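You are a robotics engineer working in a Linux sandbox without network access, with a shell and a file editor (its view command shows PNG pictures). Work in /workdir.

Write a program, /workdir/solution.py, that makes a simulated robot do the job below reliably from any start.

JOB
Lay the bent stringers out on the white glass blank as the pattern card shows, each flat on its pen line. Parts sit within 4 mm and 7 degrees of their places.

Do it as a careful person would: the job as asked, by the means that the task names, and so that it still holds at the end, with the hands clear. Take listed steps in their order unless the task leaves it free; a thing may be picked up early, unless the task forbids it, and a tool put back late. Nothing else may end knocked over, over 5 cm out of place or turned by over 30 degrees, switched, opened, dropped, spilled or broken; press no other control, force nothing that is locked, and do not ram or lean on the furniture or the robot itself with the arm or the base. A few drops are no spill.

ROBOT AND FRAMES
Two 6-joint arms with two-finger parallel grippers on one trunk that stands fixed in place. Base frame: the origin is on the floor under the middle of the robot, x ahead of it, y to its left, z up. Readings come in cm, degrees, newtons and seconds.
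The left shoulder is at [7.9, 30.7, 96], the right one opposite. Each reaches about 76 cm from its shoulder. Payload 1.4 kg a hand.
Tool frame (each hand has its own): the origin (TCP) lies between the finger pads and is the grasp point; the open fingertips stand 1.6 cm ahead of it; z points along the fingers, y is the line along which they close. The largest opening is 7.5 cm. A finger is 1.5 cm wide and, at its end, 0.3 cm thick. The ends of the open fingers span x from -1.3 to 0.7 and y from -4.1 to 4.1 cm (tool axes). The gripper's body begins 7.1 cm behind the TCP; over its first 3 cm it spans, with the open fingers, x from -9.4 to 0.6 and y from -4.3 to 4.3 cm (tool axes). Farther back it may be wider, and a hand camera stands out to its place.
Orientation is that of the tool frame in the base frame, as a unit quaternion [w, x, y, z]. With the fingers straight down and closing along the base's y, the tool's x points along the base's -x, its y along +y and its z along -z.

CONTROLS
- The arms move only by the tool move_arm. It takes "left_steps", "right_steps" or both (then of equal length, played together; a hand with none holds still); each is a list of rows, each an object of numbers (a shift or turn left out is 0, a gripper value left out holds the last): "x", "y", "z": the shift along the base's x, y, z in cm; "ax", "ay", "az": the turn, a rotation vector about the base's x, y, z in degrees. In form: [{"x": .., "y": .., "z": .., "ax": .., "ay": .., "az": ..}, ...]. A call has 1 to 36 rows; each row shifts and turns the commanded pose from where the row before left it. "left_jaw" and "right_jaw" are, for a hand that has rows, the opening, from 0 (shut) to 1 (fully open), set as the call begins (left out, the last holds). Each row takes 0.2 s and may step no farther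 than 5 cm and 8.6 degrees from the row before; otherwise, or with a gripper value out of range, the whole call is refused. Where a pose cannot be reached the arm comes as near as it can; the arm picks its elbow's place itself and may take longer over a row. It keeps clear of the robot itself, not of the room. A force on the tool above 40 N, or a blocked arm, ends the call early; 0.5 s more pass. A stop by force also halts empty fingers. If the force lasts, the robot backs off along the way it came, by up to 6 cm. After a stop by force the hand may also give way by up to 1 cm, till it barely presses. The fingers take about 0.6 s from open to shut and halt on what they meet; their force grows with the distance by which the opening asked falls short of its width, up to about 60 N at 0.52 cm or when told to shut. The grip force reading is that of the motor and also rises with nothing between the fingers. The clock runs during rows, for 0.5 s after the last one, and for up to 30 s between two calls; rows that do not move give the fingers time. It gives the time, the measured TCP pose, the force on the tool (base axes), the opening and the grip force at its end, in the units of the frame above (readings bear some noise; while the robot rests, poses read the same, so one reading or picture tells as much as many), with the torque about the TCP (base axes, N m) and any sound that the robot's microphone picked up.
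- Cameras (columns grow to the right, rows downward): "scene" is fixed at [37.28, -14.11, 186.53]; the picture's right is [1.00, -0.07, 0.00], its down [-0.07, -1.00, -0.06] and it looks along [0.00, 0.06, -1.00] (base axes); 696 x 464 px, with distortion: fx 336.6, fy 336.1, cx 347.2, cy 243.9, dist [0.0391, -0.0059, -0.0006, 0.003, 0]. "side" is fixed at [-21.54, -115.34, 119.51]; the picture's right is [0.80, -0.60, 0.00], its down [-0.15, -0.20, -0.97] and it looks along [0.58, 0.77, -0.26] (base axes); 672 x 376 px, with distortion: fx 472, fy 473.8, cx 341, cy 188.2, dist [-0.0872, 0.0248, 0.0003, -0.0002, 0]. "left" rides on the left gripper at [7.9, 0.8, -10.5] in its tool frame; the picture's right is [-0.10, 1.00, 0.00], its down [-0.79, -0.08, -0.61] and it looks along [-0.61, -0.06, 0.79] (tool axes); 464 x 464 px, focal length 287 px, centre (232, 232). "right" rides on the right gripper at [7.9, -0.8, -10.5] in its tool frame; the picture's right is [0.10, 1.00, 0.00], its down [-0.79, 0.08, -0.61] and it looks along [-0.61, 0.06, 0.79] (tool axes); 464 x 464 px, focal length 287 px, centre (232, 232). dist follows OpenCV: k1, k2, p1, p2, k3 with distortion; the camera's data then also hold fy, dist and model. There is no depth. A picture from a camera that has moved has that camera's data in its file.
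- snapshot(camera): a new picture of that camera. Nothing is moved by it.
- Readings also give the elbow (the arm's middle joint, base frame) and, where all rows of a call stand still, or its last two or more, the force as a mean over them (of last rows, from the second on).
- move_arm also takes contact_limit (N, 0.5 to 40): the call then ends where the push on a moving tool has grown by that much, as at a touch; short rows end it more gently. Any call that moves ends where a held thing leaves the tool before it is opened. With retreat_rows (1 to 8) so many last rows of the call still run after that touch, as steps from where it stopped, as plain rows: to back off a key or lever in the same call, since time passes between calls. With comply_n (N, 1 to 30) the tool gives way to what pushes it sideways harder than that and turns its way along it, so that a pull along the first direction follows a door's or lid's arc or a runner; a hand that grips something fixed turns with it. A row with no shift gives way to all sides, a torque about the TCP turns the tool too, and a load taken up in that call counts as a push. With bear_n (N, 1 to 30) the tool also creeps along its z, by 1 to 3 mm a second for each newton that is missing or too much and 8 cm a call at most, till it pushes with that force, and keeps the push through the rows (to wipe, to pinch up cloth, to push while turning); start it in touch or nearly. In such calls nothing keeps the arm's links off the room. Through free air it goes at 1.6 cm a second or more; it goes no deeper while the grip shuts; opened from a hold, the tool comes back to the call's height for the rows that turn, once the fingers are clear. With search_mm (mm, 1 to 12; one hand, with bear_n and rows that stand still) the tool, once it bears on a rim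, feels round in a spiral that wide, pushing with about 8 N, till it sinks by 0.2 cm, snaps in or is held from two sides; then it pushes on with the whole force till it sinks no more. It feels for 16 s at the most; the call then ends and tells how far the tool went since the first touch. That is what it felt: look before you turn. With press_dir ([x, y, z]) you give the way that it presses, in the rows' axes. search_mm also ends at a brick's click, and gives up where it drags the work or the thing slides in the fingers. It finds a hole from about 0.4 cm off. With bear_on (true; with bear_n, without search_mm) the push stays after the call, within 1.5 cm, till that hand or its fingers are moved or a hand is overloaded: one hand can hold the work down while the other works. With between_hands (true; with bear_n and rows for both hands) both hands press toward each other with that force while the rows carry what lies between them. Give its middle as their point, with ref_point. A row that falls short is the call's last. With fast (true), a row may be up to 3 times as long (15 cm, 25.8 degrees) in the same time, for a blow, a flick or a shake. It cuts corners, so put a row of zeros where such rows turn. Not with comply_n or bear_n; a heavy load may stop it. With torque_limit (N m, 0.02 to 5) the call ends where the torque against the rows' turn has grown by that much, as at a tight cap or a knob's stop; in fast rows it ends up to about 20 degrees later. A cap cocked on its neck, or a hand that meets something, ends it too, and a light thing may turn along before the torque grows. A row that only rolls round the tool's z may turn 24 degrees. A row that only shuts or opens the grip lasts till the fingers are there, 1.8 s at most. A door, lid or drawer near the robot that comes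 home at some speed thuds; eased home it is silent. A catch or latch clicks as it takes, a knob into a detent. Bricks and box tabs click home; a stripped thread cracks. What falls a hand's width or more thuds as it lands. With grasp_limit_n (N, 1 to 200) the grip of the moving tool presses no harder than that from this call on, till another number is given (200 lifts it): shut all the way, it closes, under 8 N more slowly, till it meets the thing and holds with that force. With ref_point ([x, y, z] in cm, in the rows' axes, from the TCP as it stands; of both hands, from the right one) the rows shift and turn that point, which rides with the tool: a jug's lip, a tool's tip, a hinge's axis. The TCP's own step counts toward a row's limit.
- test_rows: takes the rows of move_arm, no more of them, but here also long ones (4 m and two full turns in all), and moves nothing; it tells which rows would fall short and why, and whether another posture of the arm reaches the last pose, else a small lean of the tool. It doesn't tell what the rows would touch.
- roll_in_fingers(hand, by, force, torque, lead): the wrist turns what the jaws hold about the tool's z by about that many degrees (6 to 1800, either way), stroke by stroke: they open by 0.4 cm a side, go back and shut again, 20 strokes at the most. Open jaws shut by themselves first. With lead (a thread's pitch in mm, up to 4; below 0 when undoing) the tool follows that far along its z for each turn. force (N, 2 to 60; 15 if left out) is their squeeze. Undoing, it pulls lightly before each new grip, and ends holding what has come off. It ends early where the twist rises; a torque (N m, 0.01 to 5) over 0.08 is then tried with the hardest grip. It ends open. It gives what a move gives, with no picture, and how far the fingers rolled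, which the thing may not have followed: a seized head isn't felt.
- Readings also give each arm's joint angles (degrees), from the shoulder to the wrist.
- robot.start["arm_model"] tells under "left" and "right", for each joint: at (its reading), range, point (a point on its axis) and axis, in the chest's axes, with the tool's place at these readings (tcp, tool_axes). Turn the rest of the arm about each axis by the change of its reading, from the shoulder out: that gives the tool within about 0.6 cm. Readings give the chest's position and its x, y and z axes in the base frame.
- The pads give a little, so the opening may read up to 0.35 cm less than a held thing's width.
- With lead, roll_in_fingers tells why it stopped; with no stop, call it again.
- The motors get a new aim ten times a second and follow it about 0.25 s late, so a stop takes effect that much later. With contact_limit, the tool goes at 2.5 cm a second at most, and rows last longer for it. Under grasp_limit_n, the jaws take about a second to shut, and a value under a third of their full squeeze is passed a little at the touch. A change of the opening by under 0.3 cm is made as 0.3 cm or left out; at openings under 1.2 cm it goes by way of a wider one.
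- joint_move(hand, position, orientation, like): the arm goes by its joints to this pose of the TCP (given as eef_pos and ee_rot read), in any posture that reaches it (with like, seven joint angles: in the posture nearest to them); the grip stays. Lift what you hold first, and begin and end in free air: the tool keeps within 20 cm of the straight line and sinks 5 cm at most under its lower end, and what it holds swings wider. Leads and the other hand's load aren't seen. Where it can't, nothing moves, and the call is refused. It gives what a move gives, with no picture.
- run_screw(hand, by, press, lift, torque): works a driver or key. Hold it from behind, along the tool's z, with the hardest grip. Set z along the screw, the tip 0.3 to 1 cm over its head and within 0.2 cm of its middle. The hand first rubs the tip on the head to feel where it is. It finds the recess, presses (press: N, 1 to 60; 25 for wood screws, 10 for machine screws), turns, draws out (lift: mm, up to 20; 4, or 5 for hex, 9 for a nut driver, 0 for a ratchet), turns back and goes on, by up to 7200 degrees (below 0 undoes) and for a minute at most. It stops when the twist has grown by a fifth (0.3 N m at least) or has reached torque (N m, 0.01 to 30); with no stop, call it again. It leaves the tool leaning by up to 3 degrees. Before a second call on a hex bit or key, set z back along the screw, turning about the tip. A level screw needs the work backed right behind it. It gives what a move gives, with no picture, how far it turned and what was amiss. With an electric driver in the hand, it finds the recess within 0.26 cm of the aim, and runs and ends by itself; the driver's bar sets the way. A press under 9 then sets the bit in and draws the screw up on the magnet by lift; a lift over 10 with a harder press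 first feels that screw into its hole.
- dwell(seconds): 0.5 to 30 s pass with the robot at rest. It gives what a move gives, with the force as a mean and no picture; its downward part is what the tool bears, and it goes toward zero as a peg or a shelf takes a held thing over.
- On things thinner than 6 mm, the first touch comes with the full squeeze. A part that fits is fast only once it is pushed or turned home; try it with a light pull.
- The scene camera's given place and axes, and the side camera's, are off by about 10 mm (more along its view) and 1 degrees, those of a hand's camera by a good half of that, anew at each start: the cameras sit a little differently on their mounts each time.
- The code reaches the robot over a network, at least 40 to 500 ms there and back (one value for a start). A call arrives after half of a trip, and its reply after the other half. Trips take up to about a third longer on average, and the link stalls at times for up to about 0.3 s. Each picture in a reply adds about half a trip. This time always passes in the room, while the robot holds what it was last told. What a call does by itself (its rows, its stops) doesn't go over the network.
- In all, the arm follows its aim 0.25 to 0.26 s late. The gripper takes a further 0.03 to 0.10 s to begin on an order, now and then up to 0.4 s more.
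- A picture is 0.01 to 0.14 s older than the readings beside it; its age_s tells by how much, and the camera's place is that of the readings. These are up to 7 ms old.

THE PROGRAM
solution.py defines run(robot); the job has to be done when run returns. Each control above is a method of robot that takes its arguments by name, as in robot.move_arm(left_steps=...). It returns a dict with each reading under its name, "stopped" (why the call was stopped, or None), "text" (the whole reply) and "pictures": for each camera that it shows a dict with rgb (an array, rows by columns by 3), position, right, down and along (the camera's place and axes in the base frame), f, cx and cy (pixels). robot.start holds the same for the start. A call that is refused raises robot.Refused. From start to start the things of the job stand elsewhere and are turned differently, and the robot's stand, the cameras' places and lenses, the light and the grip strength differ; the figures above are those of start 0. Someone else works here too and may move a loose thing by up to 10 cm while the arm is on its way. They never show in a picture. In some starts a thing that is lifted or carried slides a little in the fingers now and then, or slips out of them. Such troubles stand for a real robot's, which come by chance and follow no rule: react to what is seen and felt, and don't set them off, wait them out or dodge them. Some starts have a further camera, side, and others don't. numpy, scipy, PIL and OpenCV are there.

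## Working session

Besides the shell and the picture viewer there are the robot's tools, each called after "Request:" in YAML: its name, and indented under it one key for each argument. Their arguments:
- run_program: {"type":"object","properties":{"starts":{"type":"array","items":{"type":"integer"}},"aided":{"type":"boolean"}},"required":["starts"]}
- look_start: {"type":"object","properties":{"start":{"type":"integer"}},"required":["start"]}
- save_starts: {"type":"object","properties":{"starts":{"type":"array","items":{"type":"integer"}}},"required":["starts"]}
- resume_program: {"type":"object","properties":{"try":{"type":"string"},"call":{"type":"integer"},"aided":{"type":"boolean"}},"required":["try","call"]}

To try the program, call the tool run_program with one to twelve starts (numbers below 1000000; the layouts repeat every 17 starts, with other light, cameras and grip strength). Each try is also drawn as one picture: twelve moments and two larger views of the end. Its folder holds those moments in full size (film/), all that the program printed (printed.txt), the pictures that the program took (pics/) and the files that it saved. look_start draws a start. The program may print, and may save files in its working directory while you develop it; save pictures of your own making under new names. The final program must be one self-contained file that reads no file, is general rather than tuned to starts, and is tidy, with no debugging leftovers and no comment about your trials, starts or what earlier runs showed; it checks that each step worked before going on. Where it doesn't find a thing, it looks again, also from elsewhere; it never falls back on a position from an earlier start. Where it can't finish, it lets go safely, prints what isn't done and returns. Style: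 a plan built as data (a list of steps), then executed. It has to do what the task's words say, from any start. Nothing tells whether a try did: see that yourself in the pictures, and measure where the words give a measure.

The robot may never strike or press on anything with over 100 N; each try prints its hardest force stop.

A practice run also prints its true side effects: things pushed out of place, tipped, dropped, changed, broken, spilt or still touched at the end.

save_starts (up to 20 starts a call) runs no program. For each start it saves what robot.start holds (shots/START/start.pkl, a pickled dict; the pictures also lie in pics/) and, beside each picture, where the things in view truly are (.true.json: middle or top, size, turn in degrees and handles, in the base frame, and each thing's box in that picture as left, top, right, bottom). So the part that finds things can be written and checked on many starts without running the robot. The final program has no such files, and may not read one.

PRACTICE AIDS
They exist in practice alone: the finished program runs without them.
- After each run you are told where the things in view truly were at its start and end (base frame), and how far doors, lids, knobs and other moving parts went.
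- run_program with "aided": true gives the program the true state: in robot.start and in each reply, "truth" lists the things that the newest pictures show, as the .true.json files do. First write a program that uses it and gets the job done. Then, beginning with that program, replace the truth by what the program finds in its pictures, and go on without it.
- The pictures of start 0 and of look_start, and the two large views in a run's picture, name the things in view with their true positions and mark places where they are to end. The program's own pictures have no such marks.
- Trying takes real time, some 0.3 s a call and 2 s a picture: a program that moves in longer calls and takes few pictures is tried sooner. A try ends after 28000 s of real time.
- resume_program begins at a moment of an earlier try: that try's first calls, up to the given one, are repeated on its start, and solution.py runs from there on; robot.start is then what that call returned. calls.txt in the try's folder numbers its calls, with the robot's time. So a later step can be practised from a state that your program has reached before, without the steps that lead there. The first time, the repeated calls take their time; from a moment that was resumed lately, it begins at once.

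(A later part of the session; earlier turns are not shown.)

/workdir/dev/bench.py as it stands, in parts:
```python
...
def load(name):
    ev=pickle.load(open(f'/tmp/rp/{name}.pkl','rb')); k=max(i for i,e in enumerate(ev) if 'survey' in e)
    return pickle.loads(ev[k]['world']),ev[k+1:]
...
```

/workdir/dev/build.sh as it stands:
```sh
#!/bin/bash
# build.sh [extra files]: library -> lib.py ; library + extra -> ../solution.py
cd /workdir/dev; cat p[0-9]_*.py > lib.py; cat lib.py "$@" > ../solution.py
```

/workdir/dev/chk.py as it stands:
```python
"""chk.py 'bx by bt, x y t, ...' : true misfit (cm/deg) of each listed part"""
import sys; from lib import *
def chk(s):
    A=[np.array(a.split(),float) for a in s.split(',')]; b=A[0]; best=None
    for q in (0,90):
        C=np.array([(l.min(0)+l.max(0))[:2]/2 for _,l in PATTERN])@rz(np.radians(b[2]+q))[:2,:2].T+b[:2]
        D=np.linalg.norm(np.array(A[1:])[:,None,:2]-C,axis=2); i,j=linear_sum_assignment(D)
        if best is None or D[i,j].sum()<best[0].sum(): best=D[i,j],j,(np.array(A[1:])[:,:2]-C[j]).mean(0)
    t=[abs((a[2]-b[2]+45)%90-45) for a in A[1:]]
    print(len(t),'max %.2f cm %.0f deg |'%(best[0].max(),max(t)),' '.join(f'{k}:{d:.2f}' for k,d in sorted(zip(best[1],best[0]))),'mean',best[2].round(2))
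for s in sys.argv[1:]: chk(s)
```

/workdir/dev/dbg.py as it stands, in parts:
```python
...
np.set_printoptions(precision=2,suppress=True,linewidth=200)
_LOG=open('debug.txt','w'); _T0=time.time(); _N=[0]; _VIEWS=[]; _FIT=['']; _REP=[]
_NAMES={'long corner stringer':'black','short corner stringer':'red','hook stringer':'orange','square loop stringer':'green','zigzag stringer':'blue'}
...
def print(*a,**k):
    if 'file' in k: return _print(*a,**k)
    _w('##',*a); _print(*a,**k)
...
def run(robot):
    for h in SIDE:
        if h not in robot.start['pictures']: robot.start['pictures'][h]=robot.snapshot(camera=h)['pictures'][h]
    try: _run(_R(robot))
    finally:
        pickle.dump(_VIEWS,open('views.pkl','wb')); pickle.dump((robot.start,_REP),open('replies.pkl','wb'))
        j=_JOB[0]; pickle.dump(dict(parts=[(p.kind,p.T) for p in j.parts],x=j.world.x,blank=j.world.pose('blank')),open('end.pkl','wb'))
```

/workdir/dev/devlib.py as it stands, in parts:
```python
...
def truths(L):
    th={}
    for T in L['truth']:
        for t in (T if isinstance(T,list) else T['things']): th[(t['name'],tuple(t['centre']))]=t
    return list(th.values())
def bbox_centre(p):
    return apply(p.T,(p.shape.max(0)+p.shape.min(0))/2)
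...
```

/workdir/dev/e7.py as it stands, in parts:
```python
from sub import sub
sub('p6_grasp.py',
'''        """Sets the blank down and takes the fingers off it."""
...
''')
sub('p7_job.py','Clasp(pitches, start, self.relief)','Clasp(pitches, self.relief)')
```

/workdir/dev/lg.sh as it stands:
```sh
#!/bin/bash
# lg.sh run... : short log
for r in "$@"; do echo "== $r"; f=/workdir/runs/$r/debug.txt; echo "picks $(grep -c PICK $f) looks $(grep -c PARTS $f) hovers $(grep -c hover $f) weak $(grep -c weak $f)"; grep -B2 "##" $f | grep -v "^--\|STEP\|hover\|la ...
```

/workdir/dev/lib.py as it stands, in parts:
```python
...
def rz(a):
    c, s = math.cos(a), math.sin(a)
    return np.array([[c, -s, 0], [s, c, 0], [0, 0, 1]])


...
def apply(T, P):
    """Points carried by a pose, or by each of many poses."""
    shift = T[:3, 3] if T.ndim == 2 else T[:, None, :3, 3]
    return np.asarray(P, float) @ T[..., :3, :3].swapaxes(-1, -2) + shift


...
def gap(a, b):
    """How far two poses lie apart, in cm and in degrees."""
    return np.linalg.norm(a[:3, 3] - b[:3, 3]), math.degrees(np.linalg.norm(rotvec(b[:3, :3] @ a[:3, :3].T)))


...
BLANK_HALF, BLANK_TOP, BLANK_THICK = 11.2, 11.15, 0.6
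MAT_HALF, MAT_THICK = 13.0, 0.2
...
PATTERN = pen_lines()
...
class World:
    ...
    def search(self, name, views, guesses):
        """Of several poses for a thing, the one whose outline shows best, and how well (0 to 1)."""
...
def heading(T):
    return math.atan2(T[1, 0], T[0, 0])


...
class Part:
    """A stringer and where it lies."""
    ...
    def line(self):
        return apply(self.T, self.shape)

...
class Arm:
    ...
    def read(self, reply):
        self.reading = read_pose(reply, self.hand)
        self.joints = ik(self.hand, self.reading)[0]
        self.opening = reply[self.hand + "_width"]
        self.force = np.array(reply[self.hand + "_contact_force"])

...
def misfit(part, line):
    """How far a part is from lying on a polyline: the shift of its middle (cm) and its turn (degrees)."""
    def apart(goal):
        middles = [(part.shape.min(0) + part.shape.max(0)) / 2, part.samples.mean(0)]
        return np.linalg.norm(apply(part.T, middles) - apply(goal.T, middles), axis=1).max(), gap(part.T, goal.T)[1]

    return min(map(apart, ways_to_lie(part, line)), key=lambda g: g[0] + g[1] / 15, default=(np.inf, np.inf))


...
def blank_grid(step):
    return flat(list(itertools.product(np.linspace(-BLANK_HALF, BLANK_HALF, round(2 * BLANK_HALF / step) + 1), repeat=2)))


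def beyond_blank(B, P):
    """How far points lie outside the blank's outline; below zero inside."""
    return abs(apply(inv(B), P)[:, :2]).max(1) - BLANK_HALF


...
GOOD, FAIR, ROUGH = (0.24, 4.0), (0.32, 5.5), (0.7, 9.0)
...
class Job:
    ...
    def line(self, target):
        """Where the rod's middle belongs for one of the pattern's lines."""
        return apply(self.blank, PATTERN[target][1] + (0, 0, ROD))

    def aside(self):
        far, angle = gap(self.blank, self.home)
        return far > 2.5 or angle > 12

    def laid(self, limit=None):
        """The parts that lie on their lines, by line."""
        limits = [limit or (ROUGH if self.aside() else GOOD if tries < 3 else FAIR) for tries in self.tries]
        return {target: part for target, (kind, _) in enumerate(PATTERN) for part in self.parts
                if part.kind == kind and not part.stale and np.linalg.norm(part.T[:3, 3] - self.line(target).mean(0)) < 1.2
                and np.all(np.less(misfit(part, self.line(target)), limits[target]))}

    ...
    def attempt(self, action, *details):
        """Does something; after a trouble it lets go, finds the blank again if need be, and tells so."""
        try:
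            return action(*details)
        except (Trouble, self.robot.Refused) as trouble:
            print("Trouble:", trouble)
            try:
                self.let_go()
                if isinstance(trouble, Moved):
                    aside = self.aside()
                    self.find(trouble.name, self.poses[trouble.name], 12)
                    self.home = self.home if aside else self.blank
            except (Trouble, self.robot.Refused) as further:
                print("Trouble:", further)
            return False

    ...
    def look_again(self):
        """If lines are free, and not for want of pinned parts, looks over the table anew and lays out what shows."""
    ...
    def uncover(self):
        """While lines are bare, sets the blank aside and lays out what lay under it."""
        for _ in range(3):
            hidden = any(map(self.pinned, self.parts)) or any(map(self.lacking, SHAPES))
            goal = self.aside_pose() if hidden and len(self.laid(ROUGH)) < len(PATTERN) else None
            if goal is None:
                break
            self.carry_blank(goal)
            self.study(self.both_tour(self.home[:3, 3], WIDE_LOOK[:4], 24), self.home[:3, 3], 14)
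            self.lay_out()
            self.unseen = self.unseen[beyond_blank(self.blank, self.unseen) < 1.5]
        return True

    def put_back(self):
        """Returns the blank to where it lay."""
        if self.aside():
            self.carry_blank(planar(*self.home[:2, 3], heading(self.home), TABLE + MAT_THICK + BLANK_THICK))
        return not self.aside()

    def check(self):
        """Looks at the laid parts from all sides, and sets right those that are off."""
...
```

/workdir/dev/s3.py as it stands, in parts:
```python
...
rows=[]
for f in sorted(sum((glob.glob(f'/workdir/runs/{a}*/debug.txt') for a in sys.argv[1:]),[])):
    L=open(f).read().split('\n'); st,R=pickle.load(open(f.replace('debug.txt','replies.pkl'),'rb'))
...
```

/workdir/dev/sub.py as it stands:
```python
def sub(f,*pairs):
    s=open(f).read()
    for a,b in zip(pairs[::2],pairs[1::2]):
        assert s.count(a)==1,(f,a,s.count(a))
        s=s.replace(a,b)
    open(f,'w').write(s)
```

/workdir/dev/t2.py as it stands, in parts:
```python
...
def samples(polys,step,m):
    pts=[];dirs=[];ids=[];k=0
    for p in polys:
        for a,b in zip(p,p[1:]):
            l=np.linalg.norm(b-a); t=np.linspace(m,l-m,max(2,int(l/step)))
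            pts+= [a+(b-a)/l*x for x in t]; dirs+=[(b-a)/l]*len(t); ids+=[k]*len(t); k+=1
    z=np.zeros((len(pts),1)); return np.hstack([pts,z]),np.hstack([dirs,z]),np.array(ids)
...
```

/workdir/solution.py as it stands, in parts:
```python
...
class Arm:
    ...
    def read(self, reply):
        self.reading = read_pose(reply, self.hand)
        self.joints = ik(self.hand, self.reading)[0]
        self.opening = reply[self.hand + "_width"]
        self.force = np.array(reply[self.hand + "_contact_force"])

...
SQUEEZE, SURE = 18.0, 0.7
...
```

```bash
cd /workdir/dev && export OMP_NUM_THREADS=1 OPENBLAS_NUM_THREADS=1; python3 t17.py 2>&1 | sed 's/  unsure.*//' > /tmp/new.txt; cp lib.py /tmp/lib_new.py; cat bak/c4/p[0-9]_*.py > lib.py; timeout 280 python3 t17.py 2>&1 | sed 's/  unsure.*//' > /tmp/old.txt; cp /tmp/lib_new.py lib.py; cut -c1-110 /tmp/new.txt; echo; grep -c MISS /tmp/old.txt /tmp/new.txt; grep -c EXTRA /tmp/old.txt /tmp/new.txt; grep -c "^0" /tmp/old.txt
```

```text
009_start0 t=9 n=14/14  dz -0.03..0.16 min merit [0.86 0.9  0.92]
009_start1 t=10 n=12/12  dz -0.01..0.15 min merit [0.89 0.93 0.96]
009_start2 t=10 n=12/12  dz -0.02..0.13 min merit [0.9 1.  1. ]
009_start3 t=10 n=14/14  dz -0.04..0.15 min merit [0.77 0.86 0.93]
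009_start4 t=9 n=14/14  dz -0.05..0.19 min merit [0.89 0.92 1.  ]
009_start5 t=9 n=14/14  dz -0.02..0.21 min merit [0.73 0.81 0.82]
009_start6 t=9 n=14/14  dz -0.08..2.23 min merit [0.82 0.84 0.91]
009_start7 t=9 n=14/14  dz -0.17..0.18 min merit [0.85 0.91 0.93]
008_start8 t=9 n=11/11  dz -0.11..0.13 min merit [0.79 0.94 0.96]
010_start9 t=9 n=13/13  dz -0.14..0.17 min merit [0.7  0.81 0.92]
010_start10 t=9 n=13/13  dz -0.05..0.18 min merit [0.53 0.72 1.  ]
010_start11 t=10 n=14/14  dz -0.08..0.32 min merit [0.82 0.9  0.91]
010_start12 t=9 n=14/14  dz -0.06..0.10 min merit [0.72 0.8  0.87]
008_start13 t=9 n=14/14  dz -0.02..0.11 min merit [0.83 0.87 0.98]
010_start14 t=10 n=14/14  dz -0.05..0.20 min merit [0.82 0.95 0.97]
010_start15 t=10 n=14/14  dz -0.07..0.13 min merit [0.6  0.78 1.  ]
010_start16 t=8 n=14/14  dz -0.12..0.22 min merit [0.86 0.92 0.97]

/tmp/old.txt:0
/tmp/new.txt:0
/tmp/old.txt:1
/tmp/new.txt:0
17
```

```bash
cd /workdir/dev && ./build.sh dbg.py && python3 -c "import ast;ast.parse(open('../solution.py').read())" && grep -c "SURE" ../solution.py && grep -n "5 \* WORK\|LIFT, INSET =" ../solution.py && ls ../runs | tail -n 3
```

```text
7
1543:LEAN, LIFT, INSET = math.radians(30), 1.4, 5.0
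2229:PLAN = PREPARE + 5 * WORK
026_start37
026_start43
026_start49
```

Request:
run_program:
  starts: [34,35,36,43]

```text
start 34: the program ran to its end; ended at 937 s after 527 calls; force stops 1, the hardest at 40 N; side effects: none; picture: runs/027_start34/film.png
truly, at the start (base frame, cm): white glass blank middle [46.6, -11.2, 74.5], turned 168.0 degrees; long corner stringer middle [40.3, 14.1, 75.8], turned 152.0 degrees; long corner stringer middle [36.9, 15.8, 75.3], turned 2.0 degrees; long corner stringer middle [65.5, 16.4, 74.1], turned -91.0 degrees; long corner stringer middle [54.9, 21.6, 75.8], turned -40.0 degrees; hook stringer middle [41.8, 8.9, 75.8], turned -85.0 degrees; hook stringer middle [49.7, 9.5, 75.8], turned -85.0 degrees; short corner stringer middle [53.4, -39.0, 75.9], turned 149.0 degrees; short corner stringer middle [50.1, -46.2, 75.1], turned -160.0 degrees; short corner stringer middle [52.3, -46.4, 75.6], turned -117.0 degrees; short corner stringer middle [56.8, -40.2, 75.8], turned -62.0 degrees; square loop stringer middle [53.8, -22.9, 74.9], turned 54.0 degrees; square loop stringer middle [49.1, -37.6, 75.8], turned 134.0 degrees; zigzag stringer middle [49.4, -50.0, 75.8], turned -107.0 degrees; zigzag stringer middle [53.9, -51.4, 75.8], turned -107.0 degrees; matchbox middle [43.0, 55.0, 74.9], turned -20.0 degrees
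truly, at the end (base frame, cm): white glass blank middle [46.6, -11.3, 74.5], turned 168.0 degrees; long corner stringer middle [41.1, -2.9, 74.9], turned 78.0 degrees; long corner stringer middle [52.0, -19.6, 74.9], turned -102.0 degrees; long corner stringer middle [38.2, -16.8, 74.9], turned 169.0 degrees; long corner stringer middle [55.1, -6.0, 74.9], turned -12.0 degrees; hook stringer middle [45.6, -12.0, 74.9], turned -102.0 degrees; hook stringer middle [47.6, -10.7, 74.9], turned 78.0 degrees; short corner stringer middle [37.0, -17.6, 74.9], turned 168.0 degrees; short corner stringer middle [56.3, -4.8, 74.9], turned -12.0 degrees; short corner stringer middle [52.9, -21.1, 74.9], turned -102.0 degrees; short corner stringer middle [40.2, -1.6, 74.9], turned 79.0 degrees; square loop stringer middle [48.3, -3.4, 74.9], turned 79.0 degrees; square loop stringer middle [44.9, -19.1, 74.9], turned -102.0 degrees; zigzag stringer middle [39.6, -9.8, 74.9], turned 168.0 degrees; zigzag stringer middle [53.7, -12.5, 74.9], turned -12.0 degrees; yellow pane middle [34.0, 67.5, 80.2], turned -180.0 degrees
Trouble: the arm stopped: stopped in row 1 (right hand): the force on the tool passed its limit at 40 N (the readings are from after the stop); the commanded pose is now the measured one

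start 35: the program ran to its end; ended at 1287 s after 635 calls; force stops 0; side effects: none; picture: runs/027_start35/film.png
truly, at the start (base frame, cm): white glass blank middle [45.6, -1.1, 74.6], turned 5.0 degrees; long corner stringer middle [53.3, 31.8, 75.4], turned 53.0 degrees; long corner stringer middle [57.1, 12.5, 74.3], turned -3.0 degrees; long corner stringer middle [51.5, 25.9, 75.6], turned 28.0 degrees; long corner stringer middle [56.1, 36.4, 75.8], turned -36.0 degrees; hook stringer middle [43.8, 22.8, 75.8], turned -81.0 degrees; hook stringer middle [51.7, 24.0, 75.8], turned -81.0 degrees; short corner stringer middle [50.1, -43.4, 74.1], turned -171.0 degrees; short corner stringer middle [53.7, -22.9, 75.8], turned -55.0 degrees; square loop stringer middle [59.4, -5.1, 74.6], turned 48.0 degrees; square loop stringer middle [49.6, -19.9, 75.8], turned 86.0 degrees; zigzag stringer middle [47.5, -33.6, 75.8], turned -100.0 degrees; zigzag stringer middle [52.2, -34.4, 75.8], turned -100.0 degrees; ribbed cooling slab middle [48.5, 30.5, 74.8], turned -81.0 degrees; matchbox middle [43.0, 70.0, 74.9], turned -20.0 degrees; ribbed cooling slab middle [44.9, -28.1, 74.8], turned -100.0 degrees
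truly, at the end (base frame, cm): white glass blank middle [45.8, -0.6, 74.5], turned 8.0 degrees; long corner stringer middle [51.8, 7.2, 74.9], turned 8.0 degrees; long corner stringer middle [53.5, -6.6, 74.9], turned -82.0 degrees; long corner stringer middle [37.9, 5.3, 74.9], turned 97.0 degrees; long corner stringer middle [39.8, -8.6, 74.9], turned -173.0 degrees; hook stringer middle [45.1, -1.6, 74.9], turned -83.0 degrees; hook stringer middle [46.4, 0.5, 74.9], turned 98.0 degrees; short corner stringer middle [38.7, -9.8, 74.9], turned -172.0 degrees; short corner stringer middle [52.9, 8.6, 74.9], turned 8.0 degrees; short corner stringer middle [36.5, 6.4, 74.9], turned 98.0 degrees; short corner stringer middle [55.0, -7.7, 74.9], turned -82.0 degrees; square loop stringer middle [44.6, 7.4, 74.9], turned 98.0 degrees; square loop stringer middle [46.9, -8.7, 74.9], turned -83.0 degrees; zigzag stringer middle [53.0, 0.6, 74.9], turned 8.0 degrees; zigzag stringer middle [38.7, -1.6, 74.9], turned -174.0 degrees; short candle middle [15.5, -74.0, 77.9], turned -90.0 degrees

start 36: the program ran to its end; ended at 1794 s after 854 calls; force stops 1, the hardest at 40 N; side effects: none; picture: runs/027_start36/film.png
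truly, at the start (base frame, cm): white glass blank middle [49.2, 0.0, 74.6], turned -5.0 degrees; long corner stringer middle [56.7, 32.3, 75.8], turned 177.0 degrees; long corner stringer middle [53.4, 39.4, 75.0], turned 134.0 degrees; long corner stringer middle [59.0, 30.4, 75.8], turned -52.0 degrees; hook stringer middle [43.6, 20.6, 75.8], turned -97.0 degrees; hook stringer middle [51.6, 19.6, 75.8], turned -97.0 degrees; short corner stringer middle [35.6, -24.1, 75.1], turned 6.0 degrees; short corner stringer middle [41.4, -32.2, 75.4], turned -92.0 degrees; short corner stringer middle [54.5, -27.3, 75.8], turned -55.0 degrees; square loop stringer middle [53.4, -15.2, 74.3], turned -157.0 degrees; square loop stringer middle [57.4, -14.8, 74.4], turned -176.0 degrees; zigzag stringer middle [48.4, -38.0, 75.8], turned -100.0 degrees; zigzag stringer middle [53.1, -38.8, 75.8], turned -100.0 degrees; matchbox middle [43.0, 65.0, 74.9], turned -20.0 degrees; ribbed cooling slab middle [45.8, -32.5, 74.8], turned -100.0 degrees; ribbed cooling slab middle [50.2, 26.8, 74.8], turned -97.0 degrees
truly, at the end (base frame, cm): white glass blank middle [49.0, 0.2, 74.5], turned -5.0 degrees; long corner stringer middle [55.3, -7.3, 74.9], turned -95.0 degrees; long corner stringer middle [41.4, -6.2, 74.9], turned 175.0 degrees; long corner stringer middle [42.6, 7.9, 74.9], turned 85.0 degrees; long corner stringer middle [56.5, 6.5, 74.9], turned -5.0 degrees; hook stringer middle [50.0, 1.0, 74.9], turned 85.0 degrees; hook stringer middle [48.0, -0.6, 74.9], turned -96.0 degrees; short corner stringer middle [57.7, 7.7, 74.9], turned -5.0 degrees; short corner stringer middle [56.6, -8.6, 74.9], turned -94.0 degrees; short corner stringer middle [40.1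, -7.2, 74.9], turned 174.0 degrees; short corner stringer middle [41.5, 9.1, 74.9], turned 85.0 degrees; square loop stringer middle [49.7, 8.3, 74.9], turned 85.0 degrees; square loop stringer middle [48.4, -7.7, 74.9], turned -95.0 degrees; zigzag stringer middle [41.9, 0.8, 74.9], turned 174.0 degrees; zigzag stringer middle [56.1, -0.4, 74.9], turned -5.0 degrees; ribbed cooling slab middle [45.9, -32.3, 74.8], turned -100.0 degrees
Trouble: the arm stopped: stopped in row 1 (left hand): the force on the tool passed its limit at 40 N (the readings are from after the stop); the commanded pose is now the measured one

start 43: the program ran to its end; ended at 1220 s after 571 calls; force stops 0; side effects: none; picture: runs/027_start43/film.png
truly, at the start (base frame, cm): white glass blank middle [38.9, -17.0, 74.6], turned 1.0 degrees; long corner stringer middle [55.8, 21.1, 74.9], turned -33.0 degrees; long corner stringer middle [45.9, -15.8, 75.1], turned -74.0 degrees; long corner stringer middle [50.6, 18.5, 75.8], turned -56.0 degrees; hook stringer middle [34.4, 10.0, 75.8], turned -101.0 degrees; hook stringer middle [42.3, 8.4, 75.8], turned -101.0 degrees; short corner stringer middle [51.9, -15.1, 74.3], turned 60.0 degrees; short corner stringer middle [52.7, -12.4, 74.3], turned 5.0 degrees; short corner stringer middle [47.0, -3.7, 74.3], turned 26.0 degrees; short corner stringer middle [53.0, -36.7, 75.8], turned -43.0 degrees; square loop stringer middle [33.5, -32.6, 74.6], turned -149.0 degrees; square loop stringer middle [41.8, -31.3, 74.8], turned 127.0 degrees; zigzag stringer middle [49.1, -48.4, 75.8], turned -88.0 degrees; zigzag stringer middle [53.9, -48.3, 75.8], turned -88.0 degrees; matchbox middle [38.0, 55.0, 74.9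], turned -20.0 degrees; ribbed cooling slab middle [45.5, -43.5, 74.8], turned -88.0 degrees
truly, at the end (base frame, cm): white glass blank middle [39.0, -17.6, 74.5], turned 1.0 degrees; long corner stringer middle [45.9, -10.4, 74.9], turned 1.0 degrees; long corner stringer middle [31.8, -10.9, 74.9], turned -180.0 degrees; long corner stringer middle [46.2, -24.6, 74.9], turned -89.0 degrees; long corner stringer middle [32.2, -24.7, 74.9], turned -179.0 degrees; hook stringer middle [39.7, -16.9, 74.9], turned 91.0 degrees; hook stringer middle [38.2, -18.6, 74.9], turned -89.0 degrees; short corner stringer middle [31.0, -26.2, 74.9], turned -178.0 degrees; short corner stringer middle [47.4, -25.7, 74.9], turned 2.0 degrees; short corner stringer middle [30.5, -9.8, 74.9], turned 91.0 degrees; short corner stringer middle [46.8, -9.4, 74.9], turned 1.0 degrees; square loop stringer middle [39.0, -25.6, 74.9], turned -89.0 degrees; square loop stringer middle [38.8, -9.8, 74.9], turned 91.0 degrees; zigzag stringer middle [46.1, -17.7, 74.9], turned 2.0 degrees; zigzag stringer middle [31.8, -17.9, 74.9], turned -179.0 degrees; matchbox middle [38.0, 55.0, 74.9], turned -20.0 degrees
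```

```bash
cd /workdir/dev && python3 chk.py "46.6 -11.3 168,41.1 -2.9 78,52.0 -19.6 -102,38.2 -16.8 169,55.1 -6.0 -12,45.6 -12.0 -102,47.6 -10.7 78,37.0 -17.6 168,56.3 -4.8 -12,52.9 -21.1 -102,40.2 -1.6 79,48.3 -3.4 79,44.9 -19.1 -102,39.6 -9.8 168,53.7 -12.5 -12" "45.8 -0.6 8,51.8 7.2 8,53.5 -6.6 -82,37.9 5.3 97,39.8 -8.6 -173,45.1 -1.6 -83,46.4 0.5 98,38.7 -9.8 -172,52.9 8.6 8,36.5 6.4 98,55.0 -7.7 -82,44.6 7.4 98,46.9 -8.7 -83,53.0 0.6 8,38.7 -1.6 -174" "49.0 0.2 -5,55.3 -7.3 -95,41.4 -6.2 175,42.6 7.9 85,56.5 6.5 -5,50.0 1.0 85,48.0 -0.6 -96,57.7 7.7 -5,56.6 -8.6 -94,40.1 -7.2 174,41.5 9.1 85,49.7 8.3 85,48.4 -7.7 -95,41.9 0.8 174,56.1 -0.4 -5" "39.0 -17.6 1,45.9 -10.4 1,31.8 -10.9 -180,46.2 -24.6 -89,32.2 -24.7 -179,39.7 -16.9 91,38.2 -18.6 -89,31.0 -26.2 -178,47.4 -25.7 2,30.5 -9.8 91,46.8 -9.4 1,39.0 -25.6 -89,38.8 -9.8 91,46.1 -17.7 2,31.8 -17.9 -179"; ./lg.sh 027_start34 027_start35 027_start36 027_start43
```

```text
14 max 0.30 cm 1 deg | 0:0.15 1:0.13 2:0.01 3:0.08 4:0.22 5:0.19 6:0.15 7:0.09 8:0.12 9:0.12 10:0.30 11:0.03 12:0.03 13:0.04 mean [0.01 0.02]
14 max 0.21 cm 2 deg | 0:0.11 1:0.14 2:0.06 3:0.04 4:0.10 5:0.14 6:0.21 7:0.14 8:0.08 9:0.03 10:0.03 11:0.08 12:0.12 13:0.21 mean [-0.03 -0.01]
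14 max 0.20 cm 1 deg | 0:0.10 1:0.19 2:0.12 3:0.05 4:0.04 5:0.06 6:0.10 7:0.17 8:0.03 9:0.13 10:0.08 11:0.20 12:0.13 13:0.08 mean [-0.01  0.04]
14 max 0.30 cm 1 deg | 0:0.08 1:0.29 2:0.19 3:0.30 4:0.08 5:0.26 6:0.15 7:0.07 8:0.30 9:0.09 10:0.17 11:0.17 12:0.23 13:0.25 mean [-0.04 -0.13]
== 027_start34
picks 19 looks 4 hovers 47 weak 0
[424] PICK v73 black [ 39.5 -16.1  75. ] ->4 right cost 0.3 open 1.7 pr True z [-0.01  0.   -1.  ] share 0.98 moved 0.03 0.2
[429] ## arm stopped: stopped in row 1 (right hand): 
[2] STEP find the blank and the slabs
[525] CHECK 14 0:0.24/0 1:0.16/1 2:0.12/0 3:0.10/0 4:0.13/0 5:0.12/0 6:0.04/0 7:0.08/0 8:0.04/0 9:0.06/0 10:0.06/0 11:0.10/0 12:0.13/0 13:0.20/1
[527] END 14 [ 46.52 -11.24  74.85] t=965
== 027_start35
picks 15 looks 6 hovers 44 weak 3
[2] STEP find the blank and the slabs
[512] find blank [ 38.05 -25.38  76.3 ] 0.615520444366426
[620] find blank [45.55 -0.63 74.8 ] 0.8887173906629111
[633] CHECK 14 0:0.08/0 1:0.10/0 2:0.11/0 3:0.03/1 4:0.19/0 5:0.10/1 6:0.08/0 7:0.08/1 8:0.05/0 9:0.07/0 10:0.16/1 11:0.12/0 12:0.15/1 13:0.17/0
[635] END 14 [45.66 -0.71 74.89] t=1618
== 027_start36
picks 23 looks 9 hovers 67 weak 4
[760] CHECK 12 0:0.17/0 1:0.16/0 2:0.08/0 3:0.09/0 5:0.03/0 6:0.14/0 7:0.13/1 9:0.10/1 10:0.09/0 11:0.15/0 12:0.08/0 13:0.09/0
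[762] PICK v133 green [49.5  8.1 75.1] ->8 left cost 0.4 open 1.7 pr True z [ 0.    0.01 -1.  ] share 0.98 moved 0.08 0.3
[769] ## arm stopped: stopped in row 1 (left hand): 
[2] STEP find the blank and the slabs
[630] find blank [ 40.35 -24.07  76.3 ] 0.6524895410492886
[747] find blank [48.85  0.18 74.8 ] 0.8837321747987091
[760] CHECK 12 0:0.17/0 1:0.16/0 2:0.08/0 3:0.09/0 5:0.03/0 6:0.14/0 7:0.13/1 9:0.10/1 10:0.09/0 11:0.15/0 12:0.08/0 13:0.09/0
[852] CHECK 14 0:0.23/0 1:0.22/0 2:0.09/0 3:0.14/0 4:0.11/0 5:0.08/0 6:0.17/0 7:0.09/1 8:0.07/0 9:0.14/1 10:0.10/0 11:0.11/0 12:0.09/0 13:0.15/1
[854] END 14 [48.9   0.25 74.88] t=2175
== 027_start43
picks 15 looks 6 hovers 41 weak 2
[2] STEP find the blank and the slabs
[369] find blank [39.29  9.45 76.3 ] 0.7006059257695193
[516] find blank [ 39.04 -17.8   74.8 ] 0.8966690651616497
[529] CHECK 13 0:0.16/0 1:0.17/1 2:0.11/1 4:0.10/0 5:0.22/2 6:0.09/0 7:0.04/1 8:0.18/0 9:0.04/0 10:0.10/0 11:0.17/0 12:0.12/1 13:0.14/1
[569] CHECK 14 0:0.14/0 1:0.18/1 2:0.13/1 3:0.18/0 4:0.10/0 5:0.20/2 6:0.09/0 7:0.02/1 8:0.20/0 9:0.04/0 10:0.11/0 11:0.17/0 12:0.13/1 13:0.15/1
[571] END 14 [ 38.88 -17.75  74.96] t=1588
```

```bash
cd /workdir/dev && cat > s6.py <<'EOF'
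import re,glob,sys,pickle; from lib import *
np.set_printoptions(precision=2,suppress=True,linewidth=200)
rows=[]
for f in sorted(sum((glob.glob(f'/workdir/runs/{a}*/debug.txt') for a in sys.argv[1:]),[])):
    L=open(f).read().split('\n'); st,R=pickle.load(open(f.replace('debug.txt','replies.pkl'),'rb'))
    for a,b in zip(L,L[1:]):
        m=re.search(r'PICK v\d+ (\w+) \[(.*?)\] ->(\w+) (\w+) cost ([\d.]+) open ([\d.]+) pr (\w+) z \[(.*?)\]',a)
        n=re.search(r'\[(\d+)\] (  shut|## Trouble: the arm stopped)',b)
        if m and n:
            h=m[4]; k=int(n[1])-1; p=np.array(m[2].split(),float); z=np.array(m[8].split(),float)
            if R[k][1].get(h+'_jaw')!=0: print('other',f,b[:80]); continue
            rows.append((n[2]!='  shut',m[7]=='True',p[2],np.degrees(np.arccos(-z[2])),R[k-1][2][h+'_contact_force'][2],R[k][2][h+'_width'],R[k][2]['clock']-R[k-1][2]['clock']))
            if rows[-1][0]: print(f[14:25],m[1],p,h,z,np.array(rows[-1]))
A=np.array(rows,float); print(len(A),A[:,1].sum())
for lo,hi in ((74,74.2),(74.2,74.55),(74.55,75.3),(75.3,78)):
    s=(A[:,1]>0)&(A[:,2]>=lo)&(A[:,2]<hi); print(lo,hi,s.sum(),A[s,0].sum(),'F',np.percentile(A[s,4],[10,50,90]) if s.any() else '')
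EOF
python3 s6.py 024 025 026 027
```

```text
024_start42 green [ 35.5 -14.3  74.4] right [-0.02 -0.   -1.  ] [ 1.   1.  74.4  0.   6.5  0.2  1.6]
025_start50 red [ 37.3 -22.6  74.4] right [ 0.    0.2  -0.98] [ 1.    1.   74.4  11.48 10.5   0.19  1.6 ]
026_start43 blue [ 46.5 -16.5  75. ] right [ 0.1  -0.13 -0.99] [ 1.    1.   75.    8.11  6.1   0.22  2.1 ]
027_start34 black [ 39.5 -16.1  75. ] right [-0.01  0.   -1.  ] [ 1.    1.   75.    0.    7.4   0.19  1.6 ]
027_start36 green [49.5  8.1 75.1] left [ 0.    0.01 -1.  ] [ 1.    1.   75.1   0.    6.4   0.21  2.  ]
339 240.0
74 74.2 9 0.0 F [ 5.94  9.   11.02]
74.2 74.55 37 2.0 F [ 5.58  7.8  10.06]
74.55 75.3 124 3.0 F [5.2 6.7 9.2]
75.3 78 70 0.0 F [ 5.09  6.95 10.12]
```

```bash
cd /workdir/dev && cat > truths.txt <<'EOF'
027_start34 46.6 -11.3 168,41.1 -2.9 78,52.0 -19.6 -102,38.2 -16.8 169,55.1 -6.0 -12,45.6 -12.0 -102,47.6 -10.7 78,37.0 -17.6 168,56.3 -4.8 -12,52.9 -21.1 -102,40.2 -1.6 79,48.3 -3.4 79,44.9 -19.1 -102,39.6 -9.8 168,53.7 -12.5 -12
027_start35 45.8 -0.6 8,51.8 7.2 8,53.5 -6.6 -82,37.9 5.3 97,39.8 -8.6 -173,45.1 -1.6 -83,46.4 0.5 98,38.7 -9.8 -172,52.9 8.6 8,36.5 6.4 98,55.0 -7.7 -82,44.6 7.4 98,46.9 -8.7 -83,53.0 0.6 8,38.7 -1.6 -174
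027_start36 49.0 0.2 -5,55.3 -7.3 -95,41.4 -6.2 175,42.6 7.9 85,56.5 6.5 -5,50.0 1.0 85,48.0 -0.6 -96,57.7 7.7 -5,56.6 -8.6 -94,40.1 -7.2 174,41.5 9.1 85,49.7 8.3 85,48.4 -7.7 -95,41.9 0.8 174,56.1 -0.4 -5
027_start43 39.0 -17.6 1,45.9 -10.4 1,31.8 -10.9 -180,46.2 -24.6 -89,32.2 -24.7 -179,39.7 -16.9 91,38.2 -18.6 -89,31.0 -26.2 -178,47.4 -25.7 2,30.5 -9.8 91,46.8 -9.4 1,39.0 -25.6 -89,38.8 -9.8 91,46.1 -17.7 2,31.8 -17.9 -179
026_start37 43.5 -12.5 -90,50.4 -5.5 0,36.4 -5.7 90,50.5 -19.4 -90,36.5 -19.6 179,42.6 -11.7 -180,44.3 -13.2 0,35.4 -4.4 90,51.7 -4.2 0,35.4 -20.6 -180,51.6 -20.9 -90,51.6 -12.5 0,35.4 -12.4 180,43.5 -19.7 -90,43.6 -5.3 90
026_start43 38.8 -17.0 1,46.0 -23.8 -89,45.7 -9.9 91,31.7 -10.3 91,32.0 -24.4 -178,39.6 -16.2 92,38.2 -18.0 -88,30.9 -25.6 -178,47.4 -25.0 3,30.5 -9.1 91,46.8 -8.7 2,39.0 -25.1 -88,38.6 -9.0 91,46.0 -16.9 2,31.5 -17.2 -178
026_start49 28.6 -16.6 -92,35.3 -23.9 -92,35.7 -9.8 -2,21.4 -23.5 179,21.8 -9.3 88,27.9 -15.7 179,29.4 -17.5 -2,20.2 -24.5 178,37.0 -8.6 -2,36.6 -25.0 -92,20.6 -8.3 89,20.5 -16.3 178,36.6 -16.8 -2,28.7 -9.3 89,28.4 -23.7 -92
026_start35 37.7 -24.8 3,44.3 -17.6 3,45.1 -31.3 -87,30.5 -18.1 93,31.0 -32.0 -177,37.0 -25.7 -87,38.5 -23.9 93,30.0 -33.6 -177,45.5 -16.1 4,29.1 -16.9 93,46.3 -32.5 -86,37.4 -16.6 93,38.1 -32.8 -87,30.6 -25.3 -177,44.9 -24.4 3
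026_start36 41.8 -24.2 -7,47.8 -32.1 -99,33.8 -30.1 173,35.6 -16.4 82,49.9 -18.2 -8,42.8 -23.4 83,40.8 -25.0 -98,51.0 -17.1 -7,48.8 -33.4 -96,32.6 -31.3 173,34.8 -15.3 83,42.8 -16.2 82,40.7 -32.3 -98,34.7 -23.1 172,48.9 -25.1 -7
EOF
cat > cmp.py <<'EOF'
"""cmp.py : own end estimate against the true end state (truths.txt); the blank's turn is taken from the own estimate when within rounding"""
from devlib import *
for l in open('truths.txt'):
    run,s=l.split(' ',1)
    if sys.argv[1:] and not any(run.startswith(a) for a in sys.argv[1:]): continue
    A=np.array([a.split() for a in s.split(',')],float); b,A=A[0],A[1:]
    E=pickle.load(open(f'../runs/{run}/end.pkl','rb')); B=E['blank']
    own=np.array([bbox_centre(Part(k,T)) for k,T in E['parts']])-B[:3,3]
    true=A[:,:2]-b[:2]; D=np.linalg.norm(true[:,None]-own[:,:2],axis=2); i,j=linear_sum_assignment(D)
    d=true[i]-own[j,:2]; t=true[i]
    turn=(t[:,0]*d[:,1]-t[:,1]*d[:,0]).sum()/(t**2).sum(); scale=(t*d).sum()/(t**2).sum()
    dt=(b[2]-np.degrees(heading(B))+45)%90-45
    a=heading(B)+turn; C=np.array([(l.min(0)+l.max(0))[:2]/2 for _,l in PATTERN])@rz(a)[:2,:2].T
    m=np.linalg.norm(true[:,None]-C,axis=2).min(1)
    print(run,'true-own mean',d.mean(0),'rest',(d-d.mean(0)).std().round(3),'turn %.2f (blank %.2f) scale %.4f'%(np.degrees(turn),dt,scale),'z',own[j,2].mean().round(2),own[j,2].std().round(2),'| true max %.2f'%m.max())
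EOF
python3 cmp.py
```

```text
027_start34 true-own mean [-0.    0.02] rest 0.03 turn 0.10 (blank 0.02) scale 0.0001 z 0.1 0.05 | true max 0.29
027_start35 true-own mean [-0.09 -0.01] rest 0.043 turn 0.08 (blank 0.47) scale 0.0037 z 0.11 0.02 | true max 0.25
027_start36 true-own mean [0.05 0.08] rest 0.046 turn 0.24 (blank 0.13) scale 0.0026 z 0.12 0.04 | true max 0.19
027_start43 true-own mean [-0.02 -0.08] rest 0.033 turn 0.04 (blank -0.11) scale -0.0012 z 0.06 0.1 | true max 0.30
026_start37 true-own mean [ 0.01 -0.  ] rest 0.032 turn -0.11 (blank -0.09) scale -0.0005 z 0.09 0.05 | true max 0.23
026_start43 true-own mean [ 0.03 -0.02] rest 0.029 turn 0.09 (blank -0.37) scale 0.0007 z 0.09 0.09 | true max 0.22
026_start49 true-own mean [-0.04 -0.  ] rest 0.027 turn 0.02 (blank -0.28) scale -0.0008 z 0.09 0.05 | true max 0.19
026_start35 true-own mean [ 0.03 -0.03] rest 0.042 turn -0.13 (blank -0.09) scale 0.0024 z 0.09 0.04 | true max 0.20
026_start36 true-own mean [0.04 0.01] rest 0.032 turn -0.04 (blank 0.44) scale 0.0006 z 0.06 0.03 | true max 0.30
```

```bash
cd /workdir/dev && cat > /tmp/e.py <<'EOF'
import sys; sys.path.insert(0,'/workdir/dev')
from sub import sub
sub('p6_grasp.py',
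'''    """How far a part is from lying on a polyline: the shift of its middle (cm) and its turn (degrees)."""
    def apart(goal):
        middles = [(part.shape.min(0) + part.shape.max(0)) / 2, part.samples.mean(0)]
        return np.linalg.norm(apply(part.T, middles) - apply(goal.T, middles), axis=1).max(), gap(part.T, goal.T)[1]
''','''    """How far a part is from lying on a polyline: the shift (cm) of its middle or its ends, and its turn (degrees)."""
    def apart(goal):
        middles = [(part.shape.min(0) + part.shape.max(0)) / 2, part.samples.mean(0)]
        middle = np.linalg.norm(apply(part.T, middles) - apply(goal.T, middles), axis=1).max()
        ends = np.linalg.norm((part.line() - goal.line())[:, :2], axis=1).max()
        return max(middle, 0.75 * ends), gap(part.T, goal.T)[1]
''')
sub('p7_job.py',
'''            self.unseen = self.unseen[beyond_blank(self.blank, self.unseen) < 1.5]
        return True
''','''            self.unseen = self.unseen[beyond_blank(self.blank, self.unseen) < 1.5]
        return not self.aside() or len(self.laid(ROUGH)) == len(PATTERN) or self.look_again()
''',
'''TABLE + MAT_THICK + BLANK_THICK))
        return not self.aside()
''','''TABLE + MAT_THICK + BLANK_THICK))
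            self.unseen = apply(self.home, blank_grid(1.0))
        return not self.aside()
''',
'''        try:
            return action(*details)
        except (Trouble, self.robot.Refused) as trouble:
''','''        troubles = (Trouble, self.robot.Refused, ValueError, cv2.error)
        try:
            return action(*details)
        except troubles as trouble:
''',
"except (Trouble, self.robot.Refused) as further:","except troubles as further:")
EOF
python3 /tmp/e.py && ./build.sh && python3 -m pyflakes lib.py 2>&1 | head; awk 'length>120 {print FILENAME":"FNR": "$0}' p[0-9]_*.py; python3 - <<'EOF'
import ast,re,collections
src=open('/workdir/dev/lib.py').read(); t=ast.parse(src)
names=collections.Counter(re.findall(r'[A-Za-z_]\w*',src))
for n in ast.walk(t):
    if isinstance(n,(ast.FunctionDef,ast.ClassDef)) and names[n.name]<2: print('unused',n.name)
    if isinstance(n,ast.Name) and isinstance(n.ctx,ast.Store) and names[n.id]<2: print('unused var',n.id,n.lineno)
    if isinstance(n,ast.Attribute) and isinstance(n.ctx,ast.Store) and names[n.attr]<2: print('unused attr',n.attr,n.lineno)
for f in ast.walk(t):
    if isinstance(f,ast.FunctionDef):
        st={n.id for n in ast.walk(f) if isinstance(n,ast.Name) and isinstance(n.ctx,ast.Store)}|{a.arg for a in f.args.args}
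        ld={n.id for n in ast.walk(f) if isinstance(n,ast.Name) and isinstance(n.ctx,ast.Load)}
        if st-ld-{'_','self'}: print(f.name,st-ld-{'_','self'})
EOF
```

```text
python3.13: No module named pyflakes
p3_world.py:9: # What is allowed for in turn to make a view fit: a shift (cm) of the things that don't, and a factor on the joints' play.
p3_world.py:166:         """Looks for a thing's marks near where they should show; also counts its outline's and other marks that should."""
p3_world.py:290:         """Solves for the whole state anew from the views' edges and the fingertips, heeding misfits up to the scales."""
p4_parts.py:50:     """Gives a located view, for each colour and pixel, its evidence of a rod, how much that counts, and above what height."""
p4_parts.py:61:     ground[(ground > TABLE + 2.9) | (view.hidden > 0) | (depth > 46) | (x > TABLE_BACK) | (abs(y) > TABLE_HALF)] = UNSEEN
p4_parts.py:131:         """Parts laid through random triples of the cloud's points, two on one leg and one on the next; the best ones."""
p4_parts.py:144:             b, c = anchors[near[np.arange(len(near)), random.integers((near < len(near)).sum(1), size=(2, len(near)))]] - anchors
p4_parts.py:150:             some = np.flatnonzero((np.linalg.norm(b, axis=1) > 1) & (np.linalg.norm(v, axis=1) > 0.8) & (abs(T[:, 2, 2]) > 0.6))
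p4_parts.py:152:             cells = np.round((T[:, :3, :3] @ samples.T + T[:, :3, 3:] - self.origin[:, None]) / self.CELL).astype(int) + 1
p4_parts.py:212:         return P[:, 2].min() > TABLE - 0.9 and gaps.min() < 0.9 and np.percentile(P[:, 2] - relief.height(P, relief.fixed), 20) > -0.3
p4_parts.py:315:             and (part.merit > 0.8 or part.balanced(relief, [other for other in [*chosen, *known] if other is not part]))]
p5_arm.py:16:     balls = np.array([[-1.8, w + 1.5, -5.2, 3.0], [-1.8, -w - 1.5, -5.2, 3.0], [-1.8, 2.3, -8.3, 3.0], [-1.8, -2.3, -8.3, 3.0],
p5_arm.py:123:         slide({self: pose(turn @ self.command[:3, :3], self.command[:3, 3] + goal[:3, 3] - self.reading[:3, 3])}, step, **options)
p5_arm.py:158:             path = [self.cleared(fk(self.hand, q), opening) for p, r in zip(way, way[1:]) for q in joint_path(self.hand, p, r)]
p5_arm.py:189:         T = poses_of(R, target - (R @ (CAMERA_PLACE + distance * LOOK_SCALES * unit([-0.42, 0, 0.91]))[..., None])[..., 0])
p6_grasp.py:80:         cost = (2.5 * lean ** 2 + 1.5 * pitch ** 2 + 3 * abs(roll) + 0.12 * np.linalg.norm(middle, axis=1) + 0.2 * (middle[:, 0] < 0)
p6_grasp.py:94:             cost[near] = np.where(free > 0.6, 12 * np.clip(0.35 - margin[near], 0, 1) ** 2 + 0.5 * np.clip(2.5 - free, 0, 2) ** 2, np.inf)
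p6_grasp.py:108:                 moves.append(Move(cost.min(), self.part, goal, hand, self.tools[k], self.openings[k], self.pressed[k], self.grips[k]))
p6_grasp.py:147:         if (around.max() < min(heights.max() + 0.12, TABLE + 2.5) and apply(inv(relief.table), P)[:, 0].min() > 2 - TABLE_FRONT
p6_grasp.py:166:     return flat(list(itertools.product(np.linspace(-BLANK_HALF, BLANK_HALF, round(2 * BLANK_HALF / step) + 1), repeat=2)))
p6_grasp.py:179:     planes = np.array([linprog((dx, dy, 1), -rows, -P[:, 2], bounds=(None, None)).x for dx in (-1.2, 1.2) for dy in (-1.2, 1.2)])
p6_grasp.py:207:         tools = np.array([raised(blank_hold(B, hand, pitch, out), up) for B in places for out in (1, -INSET) for up in (0, 4.5)])
p6_grasp.py:217:     under = [relief.height(apply(B, flat(list(itertools.product(x, y + dy)))), relief.fixed) for dy in np.arange(-2, 2.1)]
p7_job.py:12: # Shift (cm) and turn (degrees) up to which a part counts as laid: at first, after several tries, and with the blank aside.
p7_job.py:34:         self.world = World({hand: inv(read_pose(robot.start, hand)) @ View(robot.start["pictures"][hand]).T for hand in SIDE})
p7_job.py:54:                 if part.kind == kind and not part.stale and np.linalg.norm(part.T[:3, 3] - self.line(target).mean(0)) < 1.2
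p7_job.py:68:         known = [part for part in self.parts if part.kind == kind and part.merit > SURE and len(self.misses_at(part)) < 3]
p7_job.py:78:         return min(beyond_blank(B, part.points()).min() for B in (self.blank, self.home)) < 0.3 and not self.pinned(part)
p7_job.py:84:         return [tool for kind, tool in self.misses if kind == part.kind and line_distance(tool[:2, 3], part.line()[:, :2]) < 2]
p7_job.py:165:         found = find_parts(views, self.relief, middle[:2] - reach - 5, middle[:2] + reach + 5, [p for p in kept if not p.stale])
p7_job.py:258:                 costs = np.array([[(move.cost if move else 12) + self.doubt(part) - 4 * (misfit(part, self.line(t))[0] < 1.5)
p7_job.py:265:                 if self.parkings < 14 and (not unhindered or unhindered.cost > 5 or not move and self.in_the_way(grasps.part)):
p7_job.py:445:         pitches = {arm: hold_pitch(hand, (self.blank, goal), self.relief.card) or 0.0 for hand, arm in self.arms.items()}
unused run
__init__ {'total'}
```

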